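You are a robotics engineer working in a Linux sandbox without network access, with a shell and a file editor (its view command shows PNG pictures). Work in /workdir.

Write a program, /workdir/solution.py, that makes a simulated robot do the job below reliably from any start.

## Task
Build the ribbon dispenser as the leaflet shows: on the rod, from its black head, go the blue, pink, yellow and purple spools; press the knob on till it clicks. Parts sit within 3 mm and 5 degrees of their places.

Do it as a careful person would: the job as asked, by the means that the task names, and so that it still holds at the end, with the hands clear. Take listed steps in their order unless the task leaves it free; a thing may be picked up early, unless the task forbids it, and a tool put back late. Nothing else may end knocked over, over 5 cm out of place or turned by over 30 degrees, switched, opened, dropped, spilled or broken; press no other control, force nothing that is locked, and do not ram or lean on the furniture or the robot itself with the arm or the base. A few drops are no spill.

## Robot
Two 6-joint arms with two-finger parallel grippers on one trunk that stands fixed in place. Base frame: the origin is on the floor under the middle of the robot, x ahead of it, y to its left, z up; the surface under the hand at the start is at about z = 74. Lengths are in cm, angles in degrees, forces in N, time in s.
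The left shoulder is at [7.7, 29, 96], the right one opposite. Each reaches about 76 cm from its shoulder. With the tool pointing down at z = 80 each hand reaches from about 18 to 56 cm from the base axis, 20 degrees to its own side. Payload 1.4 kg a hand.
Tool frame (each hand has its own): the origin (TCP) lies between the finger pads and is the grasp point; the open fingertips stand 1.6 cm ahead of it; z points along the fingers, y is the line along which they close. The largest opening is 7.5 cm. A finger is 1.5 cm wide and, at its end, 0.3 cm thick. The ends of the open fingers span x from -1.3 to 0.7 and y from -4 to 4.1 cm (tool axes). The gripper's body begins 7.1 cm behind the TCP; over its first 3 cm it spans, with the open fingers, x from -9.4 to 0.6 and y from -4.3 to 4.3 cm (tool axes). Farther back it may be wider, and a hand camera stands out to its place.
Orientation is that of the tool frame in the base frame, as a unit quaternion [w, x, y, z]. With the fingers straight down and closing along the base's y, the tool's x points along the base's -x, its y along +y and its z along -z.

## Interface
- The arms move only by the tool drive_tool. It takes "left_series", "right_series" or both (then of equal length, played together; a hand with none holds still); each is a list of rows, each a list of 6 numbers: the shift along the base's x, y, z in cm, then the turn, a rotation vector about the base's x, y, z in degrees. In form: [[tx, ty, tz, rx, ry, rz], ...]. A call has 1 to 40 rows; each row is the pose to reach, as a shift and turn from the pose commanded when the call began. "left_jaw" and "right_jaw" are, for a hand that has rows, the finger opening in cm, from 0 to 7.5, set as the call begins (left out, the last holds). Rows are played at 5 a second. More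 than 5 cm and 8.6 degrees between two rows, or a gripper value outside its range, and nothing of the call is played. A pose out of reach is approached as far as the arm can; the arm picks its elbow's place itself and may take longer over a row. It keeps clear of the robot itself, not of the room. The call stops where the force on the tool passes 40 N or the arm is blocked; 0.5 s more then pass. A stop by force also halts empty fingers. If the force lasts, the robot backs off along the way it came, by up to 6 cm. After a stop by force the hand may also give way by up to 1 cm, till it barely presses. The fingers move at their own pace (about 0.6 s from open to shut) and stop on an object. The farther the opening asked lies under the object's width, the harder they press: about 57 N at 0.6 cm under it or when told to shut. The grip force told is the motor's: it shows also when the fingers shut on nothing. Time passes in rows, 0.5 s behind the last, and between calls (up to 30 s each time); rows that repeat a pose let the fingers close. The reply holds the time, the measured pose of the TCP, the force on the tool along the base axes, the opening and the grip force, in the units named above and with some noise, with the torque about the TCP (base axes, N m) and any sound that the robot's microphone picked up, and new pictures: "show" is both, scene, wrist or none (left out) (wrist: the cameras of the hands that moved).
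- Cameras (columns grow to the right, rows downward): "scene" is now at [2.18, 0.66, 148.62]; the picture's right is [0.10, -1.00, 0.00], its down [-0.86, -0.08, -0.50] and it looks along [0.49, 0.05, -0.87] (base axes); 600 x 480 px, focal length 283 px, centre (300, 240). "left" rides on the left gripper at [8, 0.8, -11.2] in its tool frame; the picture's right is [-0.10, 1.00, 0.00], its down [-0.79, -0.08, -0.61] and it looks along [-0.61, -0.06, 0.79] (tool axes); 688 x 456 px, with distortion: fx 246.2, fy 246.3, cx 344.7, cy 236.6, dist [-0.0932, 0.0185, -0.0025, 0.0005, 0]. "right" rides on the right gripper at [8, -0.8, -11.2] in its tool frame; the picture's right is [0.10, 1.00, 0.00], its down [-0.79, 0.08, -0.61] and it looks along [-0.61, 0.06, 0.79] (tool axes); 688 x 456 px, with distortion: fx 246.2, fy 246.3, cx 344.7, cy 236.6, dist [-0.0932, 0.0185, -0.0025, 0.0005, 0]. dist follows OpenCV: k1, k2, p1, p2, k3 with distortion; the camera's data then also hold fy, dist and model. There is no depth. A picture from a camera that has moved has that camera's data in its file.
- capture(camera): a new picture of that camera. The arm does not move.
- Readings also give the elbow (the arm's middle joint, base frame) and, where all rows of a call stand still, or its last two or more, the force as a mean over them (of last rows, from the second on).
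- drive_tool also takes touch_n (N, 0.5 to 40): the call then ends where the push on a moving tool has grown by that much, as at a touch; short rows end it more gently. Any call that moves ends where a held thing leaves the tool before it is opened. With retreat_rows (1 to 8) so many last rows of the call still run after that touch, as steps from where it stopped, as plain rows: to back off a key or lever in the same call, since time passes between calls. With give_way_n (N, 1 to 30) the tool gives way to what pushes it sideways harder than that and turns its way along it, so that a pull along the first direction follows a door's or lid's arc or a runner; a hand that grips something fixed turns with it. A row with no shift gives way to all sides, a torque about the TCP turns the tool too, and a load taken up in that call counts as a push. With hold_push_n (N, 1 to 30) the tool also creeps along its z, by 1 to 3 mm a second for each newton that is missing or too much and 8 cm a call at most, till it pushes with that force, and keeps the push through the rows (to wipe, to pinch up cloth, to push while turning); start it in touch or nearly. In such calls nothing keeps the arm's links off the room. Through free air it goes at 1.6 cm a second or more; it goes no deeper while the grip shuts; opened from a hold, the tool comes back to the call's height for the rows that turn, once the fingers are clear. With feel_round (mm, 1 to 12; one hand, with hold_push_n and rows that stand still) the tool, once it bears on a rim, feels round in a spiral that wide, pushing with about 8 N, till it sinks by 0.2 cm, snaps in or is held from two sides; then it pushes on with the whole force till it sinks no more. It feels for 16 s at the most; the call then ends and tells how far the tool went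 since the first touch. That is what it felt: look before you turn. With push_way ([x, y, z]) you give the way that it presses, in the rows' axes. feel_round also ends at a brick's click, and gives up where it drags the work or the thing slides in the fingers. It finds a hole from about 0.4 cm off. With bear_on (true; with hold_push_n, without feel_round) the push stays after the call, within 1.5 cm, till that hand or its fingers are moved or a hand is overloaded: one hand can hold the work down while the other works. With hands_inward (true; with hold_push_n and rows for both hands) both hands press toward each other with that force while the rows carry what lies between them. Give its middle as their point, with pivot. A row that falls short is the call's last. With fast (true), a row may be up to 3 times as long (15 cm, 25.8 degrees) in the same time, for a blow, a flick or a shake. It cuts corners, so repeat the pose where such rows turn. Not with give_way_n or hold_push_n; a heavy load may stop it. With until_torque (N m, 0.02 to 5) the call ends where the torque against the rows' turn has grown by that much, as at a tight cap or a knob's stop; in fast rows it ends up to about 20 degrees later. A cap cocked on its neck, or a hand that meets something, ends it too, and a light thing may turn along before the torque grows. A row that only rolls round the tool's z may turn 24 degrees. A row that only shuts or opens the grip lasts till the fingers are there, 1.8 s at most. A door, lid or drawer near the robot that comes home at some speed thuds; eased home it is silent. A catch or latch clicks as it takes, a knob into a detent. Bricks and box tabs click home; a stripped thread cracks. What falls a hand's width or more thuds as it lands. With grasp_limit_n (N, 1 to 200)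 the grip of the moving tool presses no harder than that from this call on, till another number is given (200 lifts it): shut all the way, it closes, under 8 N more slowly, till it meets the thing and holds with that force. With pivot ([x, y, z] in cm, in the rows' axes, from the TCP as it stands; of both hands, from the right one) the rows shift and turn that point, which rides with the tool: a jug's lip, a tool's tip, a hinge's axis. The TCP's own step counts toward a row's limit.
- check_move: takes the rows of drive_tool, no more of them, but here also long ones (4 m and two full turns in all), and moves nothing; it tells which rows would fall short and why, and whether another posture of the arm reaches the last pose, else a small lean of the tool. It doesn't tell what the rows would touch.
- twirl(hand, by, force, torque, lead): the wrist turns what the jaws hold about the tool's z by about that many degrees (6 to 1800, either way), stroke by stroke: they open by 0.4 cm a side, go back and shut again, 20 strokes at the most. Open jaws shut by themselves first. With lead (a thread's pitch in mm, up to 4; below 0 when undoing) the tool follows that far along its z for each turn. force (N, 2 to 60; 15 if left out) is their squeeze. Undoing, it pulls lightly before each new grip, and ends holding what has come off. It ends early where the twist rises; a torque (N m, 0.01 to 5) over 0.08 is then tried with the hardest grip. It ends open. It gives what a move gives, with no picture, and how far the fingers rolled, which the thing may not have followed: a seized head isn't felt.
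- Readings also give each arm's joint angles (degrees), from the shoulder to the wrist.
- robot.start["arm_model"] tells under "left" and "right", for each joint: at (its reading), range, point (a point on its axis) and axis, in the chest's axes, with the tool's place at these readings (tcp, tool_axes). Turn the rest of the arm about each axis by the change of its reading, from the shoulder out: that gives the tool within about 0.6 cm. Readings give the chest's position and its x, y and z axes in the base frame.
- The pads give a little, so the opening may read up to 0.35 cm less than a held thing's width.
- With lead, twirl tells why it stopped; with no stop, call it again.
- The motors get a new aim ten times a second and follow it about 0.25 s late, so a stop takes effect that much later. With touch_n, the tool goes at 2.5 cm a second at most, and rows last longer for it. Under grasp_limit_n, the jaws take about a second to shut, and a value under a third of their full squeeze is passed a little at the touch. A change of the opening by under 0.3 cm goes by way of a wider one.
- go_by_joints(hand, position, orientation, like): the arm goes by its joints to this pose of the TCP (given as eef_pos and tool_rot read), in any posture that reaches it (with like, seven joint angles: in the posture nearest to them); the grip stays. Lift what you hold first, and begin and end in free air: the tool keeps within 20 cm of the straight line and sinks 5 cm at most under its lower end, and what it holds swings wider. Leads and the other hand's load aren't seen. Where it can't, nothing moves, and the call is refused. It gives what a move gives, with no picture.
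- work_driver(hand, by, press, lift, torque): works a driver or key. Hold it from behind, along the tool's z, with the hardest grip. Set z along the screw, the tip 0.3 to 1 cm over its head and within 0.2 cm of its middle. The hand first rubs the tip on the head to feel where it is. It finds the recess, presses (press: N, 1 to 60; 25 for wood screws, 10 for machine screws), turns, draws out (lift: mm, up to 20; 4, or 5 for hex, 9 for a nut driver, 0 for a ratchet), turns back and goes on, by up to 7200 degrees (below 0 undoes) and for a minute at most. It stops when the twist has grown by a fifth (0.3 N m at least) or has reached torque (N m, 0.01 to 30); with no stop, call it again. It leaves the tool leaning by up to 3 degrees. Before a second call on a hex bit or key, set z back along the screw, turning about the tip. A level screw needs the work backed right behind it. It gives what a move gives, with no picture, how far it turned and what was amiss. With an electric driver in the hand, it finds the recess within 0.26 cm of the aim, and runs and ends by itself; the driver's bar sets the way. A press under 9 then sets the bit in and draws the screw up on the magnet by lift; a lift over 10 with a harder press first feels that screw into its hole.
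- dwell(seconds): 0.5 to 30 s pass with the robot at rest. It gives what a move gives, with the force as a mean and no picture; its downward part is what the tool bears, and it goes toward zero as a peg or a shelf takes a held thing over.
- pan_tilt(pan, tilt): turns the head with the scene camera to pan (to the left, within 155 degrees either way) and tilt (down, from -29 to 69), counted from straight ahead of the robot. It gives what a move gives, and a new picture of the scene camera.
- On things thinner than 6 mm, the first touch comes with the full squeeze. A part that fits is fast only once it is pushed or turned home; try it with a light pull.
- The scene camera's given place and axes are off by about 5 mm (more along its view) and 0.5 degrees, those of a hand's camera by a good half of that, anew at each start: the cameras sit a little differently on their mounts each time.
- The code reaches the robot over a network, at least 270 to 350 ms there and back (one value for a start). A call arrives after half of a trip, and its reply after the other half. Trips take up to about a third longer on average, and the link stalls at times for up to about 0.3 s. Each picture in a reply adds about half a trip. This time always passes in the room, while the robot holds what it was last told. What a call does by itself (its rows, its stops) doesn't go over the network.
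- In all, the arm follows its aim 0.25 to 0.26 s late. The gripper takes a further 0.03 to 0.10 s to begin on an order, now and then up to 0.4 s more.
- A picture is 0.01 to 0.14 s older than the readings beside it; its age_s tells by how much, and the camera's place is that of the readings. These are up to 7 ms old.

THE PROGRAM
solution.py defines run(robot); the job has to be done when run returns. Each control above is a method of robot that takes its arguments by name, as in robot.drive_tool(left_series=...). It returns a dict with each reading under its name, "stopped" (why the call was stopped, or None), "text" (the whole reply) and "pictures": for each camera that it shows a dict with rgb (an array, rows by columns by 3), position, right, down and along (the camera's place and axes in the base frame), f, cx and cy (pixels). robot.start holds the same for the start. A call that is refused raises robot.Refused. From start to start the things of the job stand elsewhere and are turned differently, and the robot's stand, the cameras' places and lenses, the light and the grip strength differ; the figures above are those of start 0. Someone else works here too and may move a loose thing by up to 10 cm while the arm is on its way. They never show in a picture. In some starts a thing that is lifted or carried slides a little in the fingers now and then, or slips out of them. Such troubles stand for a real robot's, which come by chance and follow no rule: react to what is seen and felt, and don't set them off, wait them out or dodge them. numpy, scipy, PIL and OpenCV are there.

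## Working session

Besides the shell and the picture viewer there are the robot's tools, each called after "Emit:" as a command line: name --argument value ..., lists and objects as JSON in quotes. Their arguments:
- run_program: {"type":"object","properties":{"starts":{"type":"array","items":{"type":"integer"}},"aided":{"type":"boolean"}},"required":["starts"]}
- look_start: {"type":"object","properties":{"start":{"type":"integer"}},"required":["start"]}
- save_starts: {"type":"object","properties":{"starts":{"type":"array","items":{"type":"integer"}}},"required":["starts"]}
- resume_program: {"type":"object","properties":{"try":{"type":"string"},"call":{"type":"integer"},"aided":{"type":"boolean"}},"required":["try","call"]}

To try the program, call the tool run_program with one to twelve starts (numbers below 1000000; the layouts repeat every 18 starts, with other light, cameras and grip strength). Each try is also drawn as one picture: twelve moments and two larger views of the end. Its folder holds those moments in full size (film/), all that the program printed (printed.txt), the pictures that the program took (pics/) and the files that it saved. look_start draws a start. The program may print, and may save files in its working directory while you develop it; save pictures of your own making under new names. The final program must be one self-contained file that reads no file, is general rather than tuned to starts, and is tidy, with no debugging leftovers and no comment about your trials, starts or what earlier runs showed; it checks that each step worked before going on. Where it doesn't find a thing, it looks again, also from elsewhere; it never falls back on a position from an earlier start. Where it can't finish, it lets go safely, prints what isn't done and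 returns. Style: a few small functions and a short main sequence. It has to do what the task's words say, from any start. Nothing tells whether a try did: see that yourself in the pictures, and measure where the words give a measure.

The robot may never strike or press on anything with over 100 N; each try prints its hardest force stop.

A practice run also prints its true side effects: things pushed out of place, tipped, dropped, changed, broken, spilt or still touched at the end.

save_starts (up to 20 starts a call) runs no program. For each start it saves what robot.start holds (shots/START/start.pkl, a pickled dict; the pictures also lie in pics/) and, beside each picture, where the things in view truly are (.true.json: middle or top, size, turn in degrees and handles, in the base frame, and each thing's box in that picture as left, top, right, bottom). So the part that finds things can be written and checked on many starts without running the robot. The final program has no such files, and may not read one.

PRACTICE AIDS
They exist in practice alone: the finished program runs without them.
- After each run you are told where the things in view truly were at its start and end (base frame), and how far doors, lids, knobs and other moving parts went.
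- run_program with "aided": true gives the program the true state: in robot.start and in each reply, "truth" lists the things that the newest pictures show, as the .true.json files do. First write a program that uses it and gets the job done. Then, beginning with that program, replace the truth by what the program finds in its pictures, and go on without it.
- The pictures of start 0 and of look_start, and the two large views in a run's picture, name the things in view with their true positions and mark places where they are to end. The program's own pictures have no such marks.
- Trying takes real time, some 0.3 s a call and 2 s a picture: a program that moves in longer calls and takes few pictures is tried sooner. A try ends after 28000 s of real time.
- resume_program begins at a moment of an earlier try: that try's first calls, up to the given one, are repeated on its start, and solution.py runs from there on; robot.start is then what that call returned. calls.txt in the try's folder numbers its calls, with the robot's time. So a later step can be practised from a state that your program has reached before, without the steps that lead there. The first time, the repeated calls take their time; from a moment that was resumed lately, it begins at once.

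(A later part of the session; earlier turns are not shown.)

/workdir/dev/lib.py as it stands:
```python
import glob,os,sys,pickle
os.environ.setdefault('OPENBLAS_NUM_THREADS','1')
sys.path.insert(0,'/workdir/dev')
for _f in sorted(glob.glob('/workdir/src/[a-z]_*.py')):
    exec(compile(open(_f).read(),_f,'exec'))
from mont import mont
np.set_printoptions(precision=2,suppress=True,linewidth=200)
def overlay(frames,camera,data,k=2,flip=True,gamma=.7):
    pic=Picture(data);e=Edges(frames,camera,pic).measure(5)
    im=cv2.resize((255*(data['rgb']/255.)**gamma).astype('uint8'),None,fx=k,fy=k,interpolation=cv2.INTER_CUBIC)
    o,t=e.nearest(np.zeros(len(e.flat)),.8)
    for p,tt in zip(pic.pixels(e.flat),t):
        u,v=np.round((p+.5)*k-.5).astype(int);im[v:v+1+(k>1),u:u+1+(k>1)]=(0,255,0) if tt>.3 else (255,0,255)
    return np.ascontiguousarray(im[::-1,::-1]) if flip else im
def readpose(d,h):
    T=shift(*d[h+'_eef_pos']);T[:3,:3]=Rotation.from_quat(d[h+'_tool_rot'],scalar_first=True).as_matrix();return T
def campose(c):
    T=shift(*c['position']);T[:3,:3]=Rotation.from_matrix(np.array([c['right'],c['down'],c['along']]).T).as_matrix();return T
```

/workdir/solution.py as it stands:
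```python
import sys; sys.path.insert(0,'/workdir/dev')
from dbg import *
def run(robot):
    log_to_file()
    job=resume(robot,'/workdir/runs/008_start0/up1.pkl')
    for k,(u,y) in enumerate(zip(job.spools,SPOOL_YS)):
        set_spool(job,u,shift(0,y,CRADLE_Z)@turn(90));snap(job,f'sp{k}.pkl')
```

Emit:
resume_program --try "008_start0" --call 88 --aided true

```text
start 0: the program crashed; ended at 314 s after 5 calls; force stops 0; side effects: none; picture: runs/009_start0/film.png
truly, at the start (base frame, cm): dispenser upright middle [45.0, 16.5, 80.0], turned -90.0 degrees; dispenser upright middle [45.0, 22.5, 80.0], turned -90.0 degrees; blue ribbon spool middle [46.0, -25.0, 75.9], turned -90.0 degrees; pink ribbon spool middle [37.5, -16.0, 75.9], turned -90.0 degrees; yellow ribbon spool middle [46.0, -16.0, 75.9], turned -90.0 degrees; purple ribbon spool middle [37.5, -25.0, 75.9], turned -90.0 degrees; steel spool rod middle [35.7, 23.1, 76.6], turned 0.0 degrees; dispenser handle middle [35.5, 2.0, 75.2], turned -90.0 degrees; red rod knob middle [35.5, -10.0, 75.5], turned -90.0 degrees; ribbon project board middle [41.5, 0.0, 75.5], turned -90.0 degrees; dispenser base middle [45.0, 0.0, 76.1], turned -90.0 degrees; dispenser leaflet middle [65.4, -4.3, 87.3], turned -89.0 degrees; red napkin middle [36.4, -49.5, 75.7], its own corners [[42.9, -39.8, 74.5], [38.7, -46.4, 74.0], [28.7, -59.0, 74.1], [40.9, -48.3, 77.8]], 28% lying open; folded cream t-shirt middle [57.3, -49.3, 77.1], turned -89.0 degrees; folded cream t-shirt middle [56.6, -48.8, 75.0], turned -91.0 degrees
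truly, at the end (base frame, cm): dispenser upright middle [45.0, -6.1, 80.6], turned -90.0 degrees; dispenser upright middle [45.0, 6.1, 80.6], turned -91.0 degrees; blue ribbon spool middle [46.0, -25.0, 75.9], turned -90.0 degrees; pink ribbon spool middle [37.5, -16.0, 75.9], turned -90.0 degrees; yellow ribbon spool middle [46.0, -16.0, 75.9], turned -90.0 degrees; purple ribbon spool middle [37.5, -25.0, 75.9], turned -90.0 degrees; steel spool rod middle [35.7, 23.1, 76.6], turned 0.0 degrees; dispenser handle middle [35.5, 2.0, 75.2], turned -90.0 degrees; red rod knob middle [35.5, -10.0, 75.5], turned -90.0 degrees; dispenser base middle [45.0, 0.0, 76.1], turned -90.0 degrees; red napkin middle [36.4, -49.5, 75.7], its own corners [[42.9, -39.8, 74.5], [38.7, -46.4, 74.0], [28.7, -59.0, 74.1], [40.9, -48.3, 77.8]], 28% lying open; folded cream t-shirt middle [56.6, -48.8, 75.0], turned -91.0 degrees; folded cream t-shirt middle [57.3, -49.3, 77.1], turned -89.0 degrees; ribbon project board middle [41.5, 0.0, 75.5], turned -90.0 degrees; dispenser leaflet middle [65.4, -4.3, 87.3], turned -89.0 degrees
Traceback (most recent call last):
  File "solution.py", line 7, in run
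    set_spool(job,u,shift(0,y,CRADLE_Z)@turn(90));snap(job,f'sp{k}.pkl')
    ~~~~~~~~~^^^^^^^^^^^^^^^^^^^^^^^^^^^^^^^^^^^^
  File "/workdir/dev/dbg.py", line 80, in g
    print(name,*[getattr(x,'name',getattr(x,'side','')) for x in a]);r=f(*a,**k)
                                                                       ~^^^^^^^^
  File "/workdir/src/j_steps.py", line 22, in set_spool
    arm = fetch(job, part, home, 8)
  File "/workdir/src/i_handle.py", line 112, in fetch
    regrip(job, part, *way)
    ~~~~~~^^^^^^^^^^^^^^^^^
  File "/workdir/dev/dbg.py", line 80, in g
    print(name,*[getattr(x,'name',getattr(x,'side','')) for x in a]);r=f(*a,**k)
                                                                       ~^^^^^^^^
  File "/workdir/src/i_handle.py", line 85, in regrip
    pick(job, part, first)
    ~~~~^^^^^^^^^^^^^^^^^^
  File "/workdir/dev/dbg.py", line 80, in g
    print(name,*[getattr(x,'name',getattr(x,'side','')) for x in a]);r=f(*a,**k)
                                                                       ~^^^^^^^^
  File "/workdir/src/i_handle.py", line 45, in pick
    close_on(job, part, hold, [0])
    ~~~~~~~~^^^^^^^^^^^^^^^^^^^^^^
  File "/workdir/src/i_handle.py", line 29, in close_on
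    raise Trouble(f"the {part.name} is no longer where it was")
lib.Trouble: the blue spool is no longer where it was
```

```bash
cd /workdir; dev/lg $(ls runs | tail -1) | cut -c1-150
```

```text
set_spool blue spool 
regrip blue spool 
pick blue spool 
 [89] l travel 36 t301 lag [-.1 .07 -.15 .04 .47 .36] w2.20 [0 0 1]
 [90] r travel 30 t308 lag [-.21 -.09 -.09 .37 .73 -.34] w6.82 [1 1 1]
 [91] look r [.12 .35 .19 .32 -.23 .45] boar 111/.76 base 18/.60 blue 162/.77
 [92] r move 17 t313 lag [-.09 -.31 -.18 .17 .87 -.55] w6.82 [0 1 0]
 [93] look r [0 -.15 -.1 -.04 -.06 -.15] boar 20/.61 base 0/.00 blue 19/.22
```

```bash
cd /workdir && ls && wc -l src/*.py dev/* && cat solution.py && cat dev/dbg.py
```

```text
dev
m0.png
m1.png
pics
runs
shots
solution.py
src
start0
truth_all.txt
v.png
    175 src/a_geometry.py
     79 src/b_shapes.py
    240 src/c_tracker.py
     58 src/d_kinematics.py
    155 src/e_arm.py
    134 src/f_job.py
    175 src/g_find.py
     93 src/h_choose.py
    114 src/i_handle.py
     36 src/j_steps.py
      0 dev/__pycache__
     93 dev/dbg.py
     32 dev/edgefit.py
     22 dev/ex.py
     38 dev/fingfit.py
     34 dev/kin.py
      4 dev/lg
     18 dev/lib.py
     38 dev/meas.py
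     15 dev/mont.py
   1553 totalwc: dev/__pycache__: Is a directory
```

```bash
cd /workdir && cat src/a_geometry.py src/b_shapes.py
```

```text
"""Builds the ribbon dispenser. Lengths are in cm, angles in degrees, poses are 4 x 4 matrices."""
import collections
import itertools

import cv2
import numpy as np
from numpy.linalg import inv, norm
from scipy.spatial import ConvexHull
from scipy.spatial.transform import Rotation

X, Y, Z = np.eye(3)


# ---------------------------------------------------------------- poses and solids

def shift(x=0.0, y=0.0, z=0.0):
    pose = np.eye(4)
    pose[:3, 3] = x, y, z
    return pose


def turn(x=0.0, y=0.0, z=0.0):
    pose = np.eye(4)
    pose[:3, :3] = cv2.Rodrigues(np.radians([x, y, z]))[0]
    return pose


def step(six):
    """The pose made of a shift and a rotation vector."""
    return shift(*six[:3]) @ turn(*six[3:])


def pose_of(place, axes):
    pose = shift(*place)
    pose[:3, :3] = Rotation.from_matrix(np.transpose(axes)).as_matrix()
    return pose


def rotvec(pose):
    return Rotation.from_matrix(pose[:3, :3]).as_rotvec(degrees=True)


def between(a, b):
    """The shift and turn, in the base's axes, that lead from pose a to pose b."""
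    return np.r_[b[:3, 3] - a[:3, 3], rotvec(b @ inv(a))]


def moved(pose, six):
    """The pose after a shift and a turn in the base's axes."""
    new = turn(*six[3:]) @ pose
    new[:3, 3] = pose[:3, 3] + six[:3]
    return new


def apply(pose, points):
    return np.asarray(points) @ pose[:3, :3].T + pose[:3, 3]


def unit(v):
    return v / (norm(v, axis=-1, keepdims=True) + 1e-12)


def angle(a, b):
    return np.degrees(np.arccos(np.clip(unit(a) @ unit(b), -1, 1)))


class Hull:
    """A convex solid with flat faces."""

    def __init__(self, corners, paint, spacing=0.3):
        corners = np.array(corners, float)
        hull = ConvexHull(corners)
        self.paint = paint
        self.planes = np.unique(hull.equations.round(6) + 0.0, axis=0)
        on = np.abs(corners @ self.planes[:, :3].T + self.planes[:, 3]) < 1e-4
        rows = []
        for i, j in itertools.combinations(sorted(hull.vertices), 2):
            faces = np.flatnonzero(on[i] & on[j])
            if len(faces) == 2:
                way = corners[j] - corners[i]
                count = int(norm(way) / spacing + 0.5)
                rows += [[*(corners[i] + way * (k + 0.5) / count), *unit(way), *faces] for k in range(count)]
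        rows = np.array(rows)
        self.points, self.ways, self.faces = rows[:, :3], rows[:, 3:6], rows[:, 6:].astype(int)
        self.skin = np.vstack([corners, self.points])

    def distance(self, points):
        return (points @ self.planes[:, :3].T + self.planes[:, 3]).max(1)

    def hit(self, eye, rays):
        """How far along each ray the solid begins, and its normal there."""
        slope = rays @ self.planes[:, :3].T + 1e-12
        far = -(self.planes[:, :3] @ eye + self.planes[:, 3]) / slope
        entries = np.where(slope < 0, far, -np.inf)
        enter, leave = entries.max(1), np.where(slope > 0, far, np.inf).min(1)
        return np.where((enter < leave) & (enter > 0), enter, np.inf), self.planes[entries.argmax(1), :3]

    def edges(self, eye):
        """Points on the edges that face the eye, and the edges' directions."""
        facing = (self.planes[:, :3] @ eye + self.planes[:, 3] > 0)[self.faces].any(1)
        return self.points[facing], self.ways[facing]


class Drum:
    """A cylinder that runs from low to high along one of its part's axes."""

    def __init__(self, radius, low, high, paint, axis=Z, at=(0, 0, 0)):
        self.radius, self.half, self.paint, self.axis = radius, (high - low) / 2, paint, axis
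        self.middle = at + axis * (low + high) / 2
        phases = np.linspace(0, 2 * np.pi, max(20, int(radius * 20)), endpoint=False)[:, None]
        self.spokes = np.cos(phases) * np.roll(axis, 1) + np.sin(phases) * np.roll(axis, 2)
        self.spine = self.middle + np.arange(0.15 - self.half, self.half - 0.1, 0.25)[:, None] * axis
        levels = np.linspace(-self.half, self.half, int(self.half * 2) + 2)
        self.skin = np.vstack([self.middle + axis * level + radius * self.spokes[::2] for level in levels])

    def distance(self, points):
        along = (points - self.middle) @ self.axis
        across = norm(points - self.middle - along[:, None] * self.axis, axis=1)
        return np.maximum(np.abs(along) - self.half, across - self.radius)

    def hit(self, eye, rays):
        level, slope = (eye - self.middle) @ self.axis, rays @ self.axis + 1e-12
        start, flat = eye - self.middle - level * self.axis, rays - slope[:, None] * self.axis
        a, b = (flat * flat).sum(1) + 1e-12, flat @ start
        root = np.sqrt(np.maximum(b * b - a * (start @ start - self.radius ** 2), 0))
        wall, cap = (-b - root) / a, -level / slope - self.half / np.abs(slope)
        enter = np.maximum(wall, cap)
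        leave = np.minimum((root - b) / a, cap + 2 * self.half / np.abs(slope))
        normals = np.where((wall > cap)[:, None], unit(start + flat * wall[:, None]),
                           -np.sign(slope)[:, None] * self.axis)
        return np.where((enter < leave) & (enter > 0), enter, np.inf), normals

    def edges(self, eye):
        level = (eye - self.middle) @ self.axis
        flat = eye - self.middle - level * self.axis
        cos = min(self.radius / (norm(flat) + 1e-9), 1)
        points, ways = [], []
        for side in (1, -1):
            near = (self.spokes @ flat > self.radius) & (self.half > 0.1)
            spokes = self.spokes[near | (side * level > self.half)]
            points.append(self.middle + side * self.half * self.axis + self.radius * spokes)
            ways.append(np.cross(spokes, self.axis))
            if cos < 1:
                flank = cos * unit(flat) + side * np.sqrt(1 - cos * cos) * np.cross(self.axis, unit(flat))
                points.append(self.spine + self.radius * flank)
                ways.append(np.tile(self.axis, (len(self.spine), 1)))
        return np.vstack(points), np.vstack(ways)


class Ball:
    def __init__(self, radius, middle, paint):
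        self.radius, self.middle, self.paint = radius, middle, paint
        self.skin = middle + radius * np.vstack([np.eye(3), -np.eye(3)])

    def distance(self, points):
        return norm(points - self.middle, axis=1) - self.radius

    def hit(self, eye, rays):
        start = eye - self.middle
        a, b = (rays * rays).sum(1), rays @ start
        square = b * b - a * (start @ start - self.radius ** 2)
        enter = (-b - np.sqrt(np.abs(square))) / a
        return np.where((square > 0) & (enter > 0), enter, np.inf), unit(start + rays * enter[:, None])

    def edges(self, eye):
        view = unit(eye - self.middle)
        side, phases = unit(np.cross(view, X + Y / 3)), np.linspace(0, 2 * np.pi, 16, endpoint=False)[:, None]
        spokes = np.cos(phases) * side + np.sin(phases) * np.cross(view, side)
        return self.middle + self.radius * spokes, np.cross(spokes, view)


def box(xs, ys, zs, paint, spacing=0.3):
    """A box; a single number stands for that far to both sides."""
    spans = [(-s, s) if np.isscalar(s) else s for s in (xs, ys, zs)]
    return Hull(list(itertools.product(*spans)), paint, spacing)
# ---------------------------------------------------------------- the kit and the hands

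COLOURS = ("blue", "pink", "yellow", "purple")
PAINT = {"board": (165, 147, 120), "beech": (155, 129, 99), "walnut": (105, 75, 58), "slot": (95, 75, 52),
         "pit": (35, 28, 26), "white": (215, 212, 212), "steel": (150, 150, 150), "black": (42, 42, 44),
         "red": (162, 60, 58), "blue": (85, 110, 172), "pink": (197, 118, 143), "yellow": (195, 170, 76),
         "purple": (120, 84, 150), "table": (117, 145, 138)}
TABLE, BOARD_THICK = 74.0, 0.6
HOLDER_X, HOLDER_YS, ROD_REST = 3.5, (16.5, 22.5), (-5.8, 29.5, 2.0)
BASE_TOP, SLOT_Y, SLOT_FLOOR = 2.2, 6.1, 0.8
UPRIGHT_TOP, PEG_TOP, HOLE_Z = 8.9, 10.4, 4.4
AXIS_Z, CRADLE_Z, SPOOL_WIDE, SPOOL_YS = SLOT_FLOOR + HOLE_Z, 5.12, 2.6, (4.15, 1.45, -1.25, -4.05)
HEAD, ROD_STEP, ROD_END = 1.8, 13.4, 14.5


def board_shape():
    """The origin is in the middle of the top; the ledge is at the far side."""
    solids = [box(10.5, 34, (-BOARD_THICK, 0), "board", 0.8), box((9.7, 10.5), 34, (0, 2.4), "beech", 0.8)]
    solids += [box((HOLDER_X - 4, HOLDER_X + 4), (y - 1.55, y + 1.55), (0, 1.35), "beech", 0.5) for y in HOLDER_YS]
    return solids + [box((-7.7, -4.3), (y - 0.5, y + 0.5), (0, 1.7), "unseen") for y in (19, 28)]


def base_shape():
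    solids = [box(4.2, 8.5, (0.15, BASE_TOP), "beech", 0.4)]
    for side in (1, -1):
        solids.append(box((side * 1.5, side * 2.3), 5.4, (BASE_TOP, 3.0), "beech", 0.4))
        solids.append(box(2.56, (side * SLOT_Y - 0.55, side * SLOT_Y + 0.55), (BASE_TOP - 0.1, BASE_TOP + 0.005),
                          "slot", 0.25))
    return solids


def upright_shape():
    return [box(2.5, 0.5, (0, UPRIGHT_TOP), "walnut"), Drum(0.4, UPRIGHT_TOP, PEG_TOP - 0.4, "beech"),
            Ball(0.4, Z * (PEG_TOP - 0.4), "beech"), Drum(0.47, -0.505, 0.505, "bore", Y, Z * HOLE_Z)]


def spool_shape(colour):
    return [Drum(2.38, -1.2, 1.2, colour), Drum(2.6, 1.2, 1.3, colour), Drum(2.6, -1.3, -1.2, colour),
            Drum(1.62, -1.305, 1.305, "white"), Drum(0.64, -1.31, 1.31, "pit")]


def rod_shape():
    """The origin is under the head; z runs to the tip."""
    return [Drum(1.19, -HEAD, 0, "black"), Drum(0.4, 0, ROD_STEP, "steel"),
            Drum(0.28, ROD_STEP, ROD_END - 0.28, "steel"), Ball(0.28, Z * (ROD_END - 0.28), "steel")]


def knob_shape():
    """The hole opens toward -z."""
    return [Drum(1.2, -0.9, 0.9, "red"), Drum(0.3, -0.905, 0, "pit")]


def handle_shape():
    return [box(1.0, 7.4, 0.6, "walnut")] + [Drum(0.48, -0.605, 0.605, "bore", Z, Y * y) for y in (SLOT_Y, -SLOT_Y)]


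def finger_shape(side):
    """The origin is on the pad."""
    tip = [(0.6, 0, 1.6), (-0.6, 0, 1.7), (0.6, 0.14, 1.6), (-0.6, 0.14, 1.7)]
    waist = [(0.63, 0, -1.0), (-2.63, 0, -1.0), (0.63, 0.62, -1.0), (-2.63, 0.62, -1.0)]
    knuckle = [(0.7, 0, -4.7), (-5.5, 0, -4.7), (0.7, 2.04, -4.7), (-5.5, 2.04, -4.7)]
    solids = [Hull(np.array(corners) * (1, side, 1), "black") for corners in (tip + waist, waist + knuckle)]
    return solids + [box((-6.4, 0.8), (0, side * 2.4), (-6.6, -4.6), "unseen", 0.8)]


def palm_shape(camera):
    """The gripper's body and motor, and the camera on its stalk."""
    cube = np.array(list(itertools.product((-1, 1), repeat=3)))
    stalk = np.vstack([apply(camera, -0.8 * Z) + 0.5 * cube, (-2, 0, -13) + 0.5 * cube])
    return [box((-9.4, 0.7), 4.7, (-9.6, -6.6), "unseen", 1.0), Drum(3.0, -20, -9.6, "unseen", Z, -4.4 * X),
            box((-2.4, 0.7), 4.7, (-6.6, -6.0), "unseen", 1.0),
            Hull(apply(camera, 1.3 * (cube - 0.6 * Z)), "air", 1.3), Hull(stalk, "air", 1.0)]


def surroundings_shape():
    """The table, and the room behind and beside the board that is left to other things."""
    behind = [(x, y, z) for x, z in ((12, 0), (20, 28), (40, 0), (40, 28)) for y in (-60, 60)]
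    return [box(40, 70, (-5, -BOARD_THICK), "unseen", 20), Hull(behind, "air", 20),
            box(25, (-70, -38), (-1, 4.5), "air", 20)]
```

```bash
cd /workdir && cat src/c_tracker.py
```

```text
# ---------------------------------------------------------------- seeing

class Frame:
    """A rigid thing whose pose is kept relative to its parent's."""

    def __init__(self, name, parent, local, shape, index):
        self.name, self.parent, self.local, self.shape = name, parent, local, shape
        self.index = np.arange(6 * index, 6 * index + 6)
        self.shown, self.match = 0, 0.0  # how much edge the last picture should show, and the share found
        self.twins, self.rests, self.grips, self.pinched = [], [], [], 0.0
        self.skin = np.vstack([solid.skin for solid in shape] or [np.zeros((0, 3))])

    @property
    def pose(self):
        return self.local if self.parent is None else self.parent.pose @ self.local

    @property
    def place(self):
        return self.pose[:3, 3]

    def rides_on(self, other):
        return self is other or (self.parent is not None and self.parent.rides_on(other))


class Picture:
    def __init__(self, data):
        self.rgb = cv2.GaussianBlur(data["rgb"].astype(np.float32), (0, 0), 0.6)
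        self.focal = np.array([data["f"], data.get("fy", data["f"])])
        self.centre = np.array([data["cx"], data["cy"]])
        self.lens = np.array(data.get("dist", np.zeros(5)), float)

    def pixels(self, flat):
        """From the ideal image plane at distance 1 to pixels."""
        k1, k2, p1, p2, k3 = self.lens
        x, y = flat[..., 0], flat[..., 1]
        r = x * x + y * y
        gain = 1 + r * (k1 + r * (k2 + r * k3))
        bent = np.stack([x * gain + 2 * p1 * x * y + p2 * (r + 2 * x * x),
                         y * gain + 2 * p2 * x * y + p1 * (r + 2 * y * y)], -1)
        return bent * self.focal + self.centre

    def inside(self, flat):
        pixels = self.pixels(np.clip(flat, -3, 3))
        return ((pixels > 4) & (pixels < np.array(self.rgb.shape[1::-1]) - 5)).all(-1)

    def sample(self, flat):
        return cv2.remap(self.rgb, self.pixels(flat).astype(np.float32), None, cv2.INTER_LINEAR,
                         borderMode=cv2.BORDER_REPLICATE)


TINT = np.array([[0.2, 1, 0], [0.2, -1, 1], [0.2, 0, -1]])  # from log RGB to brightness and two hues


def cast(frames, eye, rays):
    """For each ray, how far it gets and the tint that it should meet (nan if unknown)."""
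    depth, tint = np.full(len(rays), np.inf), np.full((len(rays), 3), np.nan)
    for frame in frames:
        pose = frame.pose
        own_eye, own_rays = apply(inv(pose), eye), rays @ pose[:3, :3]
        ways = unit(own_rays)
        for solid in (solid for solid in frame.shape if solid.paint != "air"):
            low, high = solid.skin.min(0), solid.skin.max(0)
            middle = (low + high) / 2 - own_eye
            near = np.flatnonzero(middle @ middle - (ways @ middle) ** 2 < (norm(high - low) / 2 + 0.1) ** 2)
            far, normals = solid.hit(own_eye, own_rays[near])
            first = far < depth[near]
            light = 0.5 * (np.maximum(normals[first] @ pose[2, :3], -0.3) - 1)
            depth[near[first]] = far[first]
            tint[near[first]] = (np.log(PAINT.get(solid.paint, [np.nan] * 3)) + light[:, None]) @ TINT
    return depth, tint


class Edges:
    """The model's edges that a camera should see, each with the likeliest edges near it in the picture."""

    def __init__(self, frames, camera, picture, only=None):
        self.frames, self.camera, self.picture, self.focal = frames, camera, picture, picture.focal[0]
        pose = camera.pose
        self.eye, self.axes = pose[:3, 3], pose[:3, :3]
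        rows = np.vstack([np.zeros((0, 8)), *self.outlines(only)])
        seen = (rows[:, :3] - self.eye) @ self.axes
        keep = (seen[:, 2] > 1) & picture.inside(seen[:, :2] / np.maximum(seen[:, 2:], 1))
        rows, seen = rows[keep], seen[keep]
        flat, ways = seen[:, :2] / seen[:, 2:], rows[:, 3:6] @ self.axes
        along = ways[:, :2] - flat * ways[:, 2:]
        across = unit(along)[:, ::-1] * (1, -1)
        rays = np.vstack([np.c_[flat + across * off / self.focal, np.ones(len(flat))] for off in (0, 1.5, -1.5)])
        depth, tint = cast(frames, self.eye, rays @ self.axes.T)
        depth, tint = depth.reshape(3, -1), tint.reshape(3, -1, 3)
        keep = (depth[0] > seen[:, 2] - 0.06) & (depth.min(0) > seen[:, 2] - 1.0)
        keep &= ~(norm(tint[1] - tint[2], axis=1) < 0.12)
        self.points, self.owner, self.solid = rows[keep, :3], rows[keep, 6].astype(int), rows[keep, 7].astype(int)
        self.ways = rows[keep, 3:6]
        self.flat, self.across, self.depth = flat[keep], across[keep], seen[keep, 2]
        self.weight = np.minimum(norm(along[keep], axis=1) * 0.1 * self.focal / self.depth, 1)
        self.expected = np.nan_to_num(tint[1] - tint[2])[keep]
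        self.offsets, self.quality = np.zeros((2, len(self.flat), 1))

    def outlines(self, only):
        """Rows of point, direction and owner; with only, of the frames that it moves against the camera."""
        for number, frame in enumerate(self.frames):
            if only and frame.rides_on(only) == self.camera.rides_on(only):
                continue
            if frame.name == "finger" and (frame.pinched or frame.parent is not self.camera.parent):
                continue
            pose = frame.pose
            for k, solid in enumerate(frame.shape):
                if solid.paint not in ("unseen", "air"):
                    points, ways = solid.edges(apply(inv(pose), self.eye))
                    yield np.c_[apply(pose, points), ways @ pose[:3, :3].T, np.tile((number, k), (len(points), 1))]

    def measure(self, reach):
        """Finds the offsets in pixels of the best colour steps across each edge, and how well they suit it."""
        if not len(self.flat):
            return self
        picture, expected = self.picture, self.expected
        offsets = np.arange(-reach - 2, reach + 3)
        line = self.flat[:, None] + self.across[:, None] * offsets[:, None] / self.focal
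        along = (self.across[:, ::-1] * (1, -1))[:, None] / self.focal
        colours = np.mean([picture.sample(line + along * off) for off in (-1.3, 0, 1.3)], 0)
        rise, level = colours[:, 2:] - colours[:, :-2], colours[:, 2:-2] + 12
        size = norm(rise, axis=2)
        before, here, after = size[:, :-2], size[:, 1:-1], size[:, 2:]
        change = (rise[:, 1:-1] / level) @ TINT
        agree = np.where(norm(expected, axis=1)[:, None] > 0.12, (unit(change) * unit(expected)[:, None]).sum(2), 0.5)
        strength = norm(change, axis=2) / (0.04 + 0.08 * norm(expected, axis=1))[:, None]
        quality = (here >= before) * (here > after) * np.clip(agree * 1.5, 0, 1) * (1 - np.exp(-strength ** 2))
        quality *= 1 - np.exp(-(here / 7) ** 2)
        exact = offsets[2:-2] + 0.5 * (after - before) / np.maximum(2 * here - before - after, 1e-6)
        best = np.argsort(-quality, axis=1)[:, :2 + reach // 5]
        self.offsets, self.quality = np.take_along_axis(exact, best, 1), np.take_along_axis(quality, best, 1)
        return self

    def slopes(self, frame):
        """How many pixels each edge moves for a shift or turn of the frame in its own axes."""
        sign = np.array([f.rides_on(frame) - self.camera.rides_on(frame) for f in self.frames])[self.owner]
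        pull = np.c_[self.across, -(self.across * self.flat).sum(1)] @ self.axes.T
        pull *= (sign * self.focal / self.depth)[:, None]
        pose = frame.pose
        return np.c_[pull @ pose[:3, :3], np.radians(np.cross(self.points - pose[:3, 3], pull) @ pose[:3, :3])]

    def nearest(self, moves, width):
        """The offset that each edge takes as its own once it has moved, and the trust in it."""
        trust = self.quality * np.exp(-0.5 * np.minimum(((self.offsets - moves[:, None]) / width) ** 2, 50))
        rows, best = np.arange(len(moves)), trust.argmax(1)
        return np.clip(self.offsets[rows, best], -99, 99), trust[rows, best]

    def search(self, slopes, root, random, count):
        """The step of one frame that lays most edges on the picture's; root is that of the step's covariance."""
        slopes = slopes @ root
        rows = random.permutation(np.flatnonzero(slopes.any(1)))[:300]
        if len(rows) < 8:
            return np.zeros(6)
        slopes, offsets = slopes[rows], self.offsets[rows].astype(np.float32)
        quality = (self.quality[rows] * self.weight[rows, None]).astype(np.float32)
        tries = random.normal(size=(count, 6)) * np.linspace(0, 1.5, count)[:, None]
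        for width in np.geomspace(max(1.0, 0.4 * norm(slopes, axis=1).mean()), 0.9, 7):
            miss = offsets - (tries @ slopes.T).astype(np.float32)[..., None]
            trust = quality * np.exp(-0.5 * np.minimum((miss / np.float32(width)) ** 2, 50))
            score = trust.max(2).sum(1) - 0.5 * (tries ** 2).sum(1)
            trust /= (0.3 + trust.sum(2, keepdims=True)) * width ** 2 * 4
            stiffness = (slopes.T * trust.sum(2)[:, None]) @ slopes + np.eye(6)
            tries += np.linalg.solve(stiffness, ((trust * miss).sum(2) @ slopes - tries)[..., None])[..., 0]
        return root @ tries[score.argmax()]


class Scene:
    """All frames with the joint uncertainty of their poses: a Kalman filter fed by edges in pictures."""

    def __init__(self):
        self.frames, self.spread, self.random = [], np.zeros((0, 0)), np.random.default_rng(0)

    def add(self, name, parent, local, shape=(), doubt=(0, 0)):
        frame = Frame(name, parent, local, shape, len(self.frames))
        self.frames.append(frame)
        self.spread = np.pad(self.spread, (0, 6))
        self.loosen(frame, doubt)
        return frame

    def loosen(self, frame, doubt, axes=None):
        """Adds doubt (cm and degrees, one value or three of each) along the frame's axes or those of a pose."""
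        root = np.diag(np.r_[np.ones(3) * doubt[0], np.ones(3) * doubt[1]])
        if axes is not None:
            own = inv(frame.pose) @ axes
            lever = np.radians(np.cross(own[:3, 3], own[:3, :3].T).T)
            root = np.block([[own[:3, :3], lever], [np.zeros((3, 3)), own[:3, :3]]]) @ root
        self.spread[np.ix_(frame.index, frame.index)] += root @ root.T

    def put(self, frame, parent, pose, doubt, axes=None):
        """Forgets what was known of the frame's pose and begins anew."""
        frame.parent, frame.local = parent, inv(parent.pose) @ pose
        self.spread[frame.index] = self.spread[:, frame.index] = 0
        self.loosen(frame, doubt, axes)

    def nudge(self, origins, steps):
        for frame, origin in zip(self.frames, origins):
            frame.local = origin @ step(steps[frame.index])

    def seek(self, frame, camera, picture, tries=1):
        """Shifts the frame alone onto the picture, and tells what share of the edges that it moves is there."""
        origin, found = frame.local, []
        root = np.linalg.cholesky(self.spread[np.ix_(frame.index, frame.index)] + 1e-10 * np.eye(6))
        for attempt in range(tries):
            frame.local = origin @ step(root @ self.random.normal(size=6) * np.sqrt(attempt) * 0.5)
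            for share in np.array([1, 0.35, 0.12]) * (1 + 0.1 * attempt):
                edges = Edges(self.frames, camera, picture, frame)
                slopes = edges.slopes(frame)
                reach = int(min(4 + 2.5 * share * norm(slopes @ root, axis=1).max(initial=0), 70))
                change = edges.measure(reach).search(slopes, root * share, self.random, 10 + reach)
                frame.local = frame.local @ step(change)
                if reach < 16:
                    break
            found.append((edges.weight @ edges.nearest(slopes @ change, 1.0)[1] / (edges.weight.sum() + 1), frame.local))
            if found[-1][0] > 0.45 or (attempt == 0 and edges.weight.sum() < 15):
                break
        best = max(found, key=lambda f: f[0])
        match, frame.local = best if best[0] > found[0][0] + 0.1 else found[0]
        return match

    def fit(self, camera, picture, unsure=(), tries=1):
        """Lays the model on the picture: first each unsure frame by a wide search, then all together."""
        origins, steps = [f.local for f in self.frames], np.zeros(len(self.spread))
        for frame in unsure:
            origin = frame.local
            self.seek(frame, camera, picture, tries)
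            steps[frame.index] = change = between(np.eye(4), inv(origin) @ frame.local)
            self.spread[np.ix_(frame.index, frame.index)] += 0.2 * np.outer(change, change)
        for widths in ((2.5, 2.0, 1.5, 1.2, 1.0), (1.2, 1.0, 0.8, 0.7, 0.7)):
            edges, start = Edges(self.frames, camera, picture).measure(5), steps
            slopes = np.hstack([edges.slopes(frame) for frame in self.frames])
            for width in widths:
                offsets, trust = edges.nearest(slopes @ (steps - start), width)
                weighted = slopes.T * trust * edges.weight / (1.5 * width) ** 2
                spread = np.linalg.solve(np.eye(len(steps)) + self.spread @ (weighted @ slopes), self.spread)
                steps = spread @ (weighted @ (offsets + slopes @ start))
            self.nudge(origins, steps)
        self.spread = (spread + spread.T) / 2
        for number, frame in enumerate(self.frames):
            weight = edges.weight * (edges.owner == number)
            frame.shown, frame.match = weight.sum(), weight @ trust / (weight.sum() + 1e-9)
```

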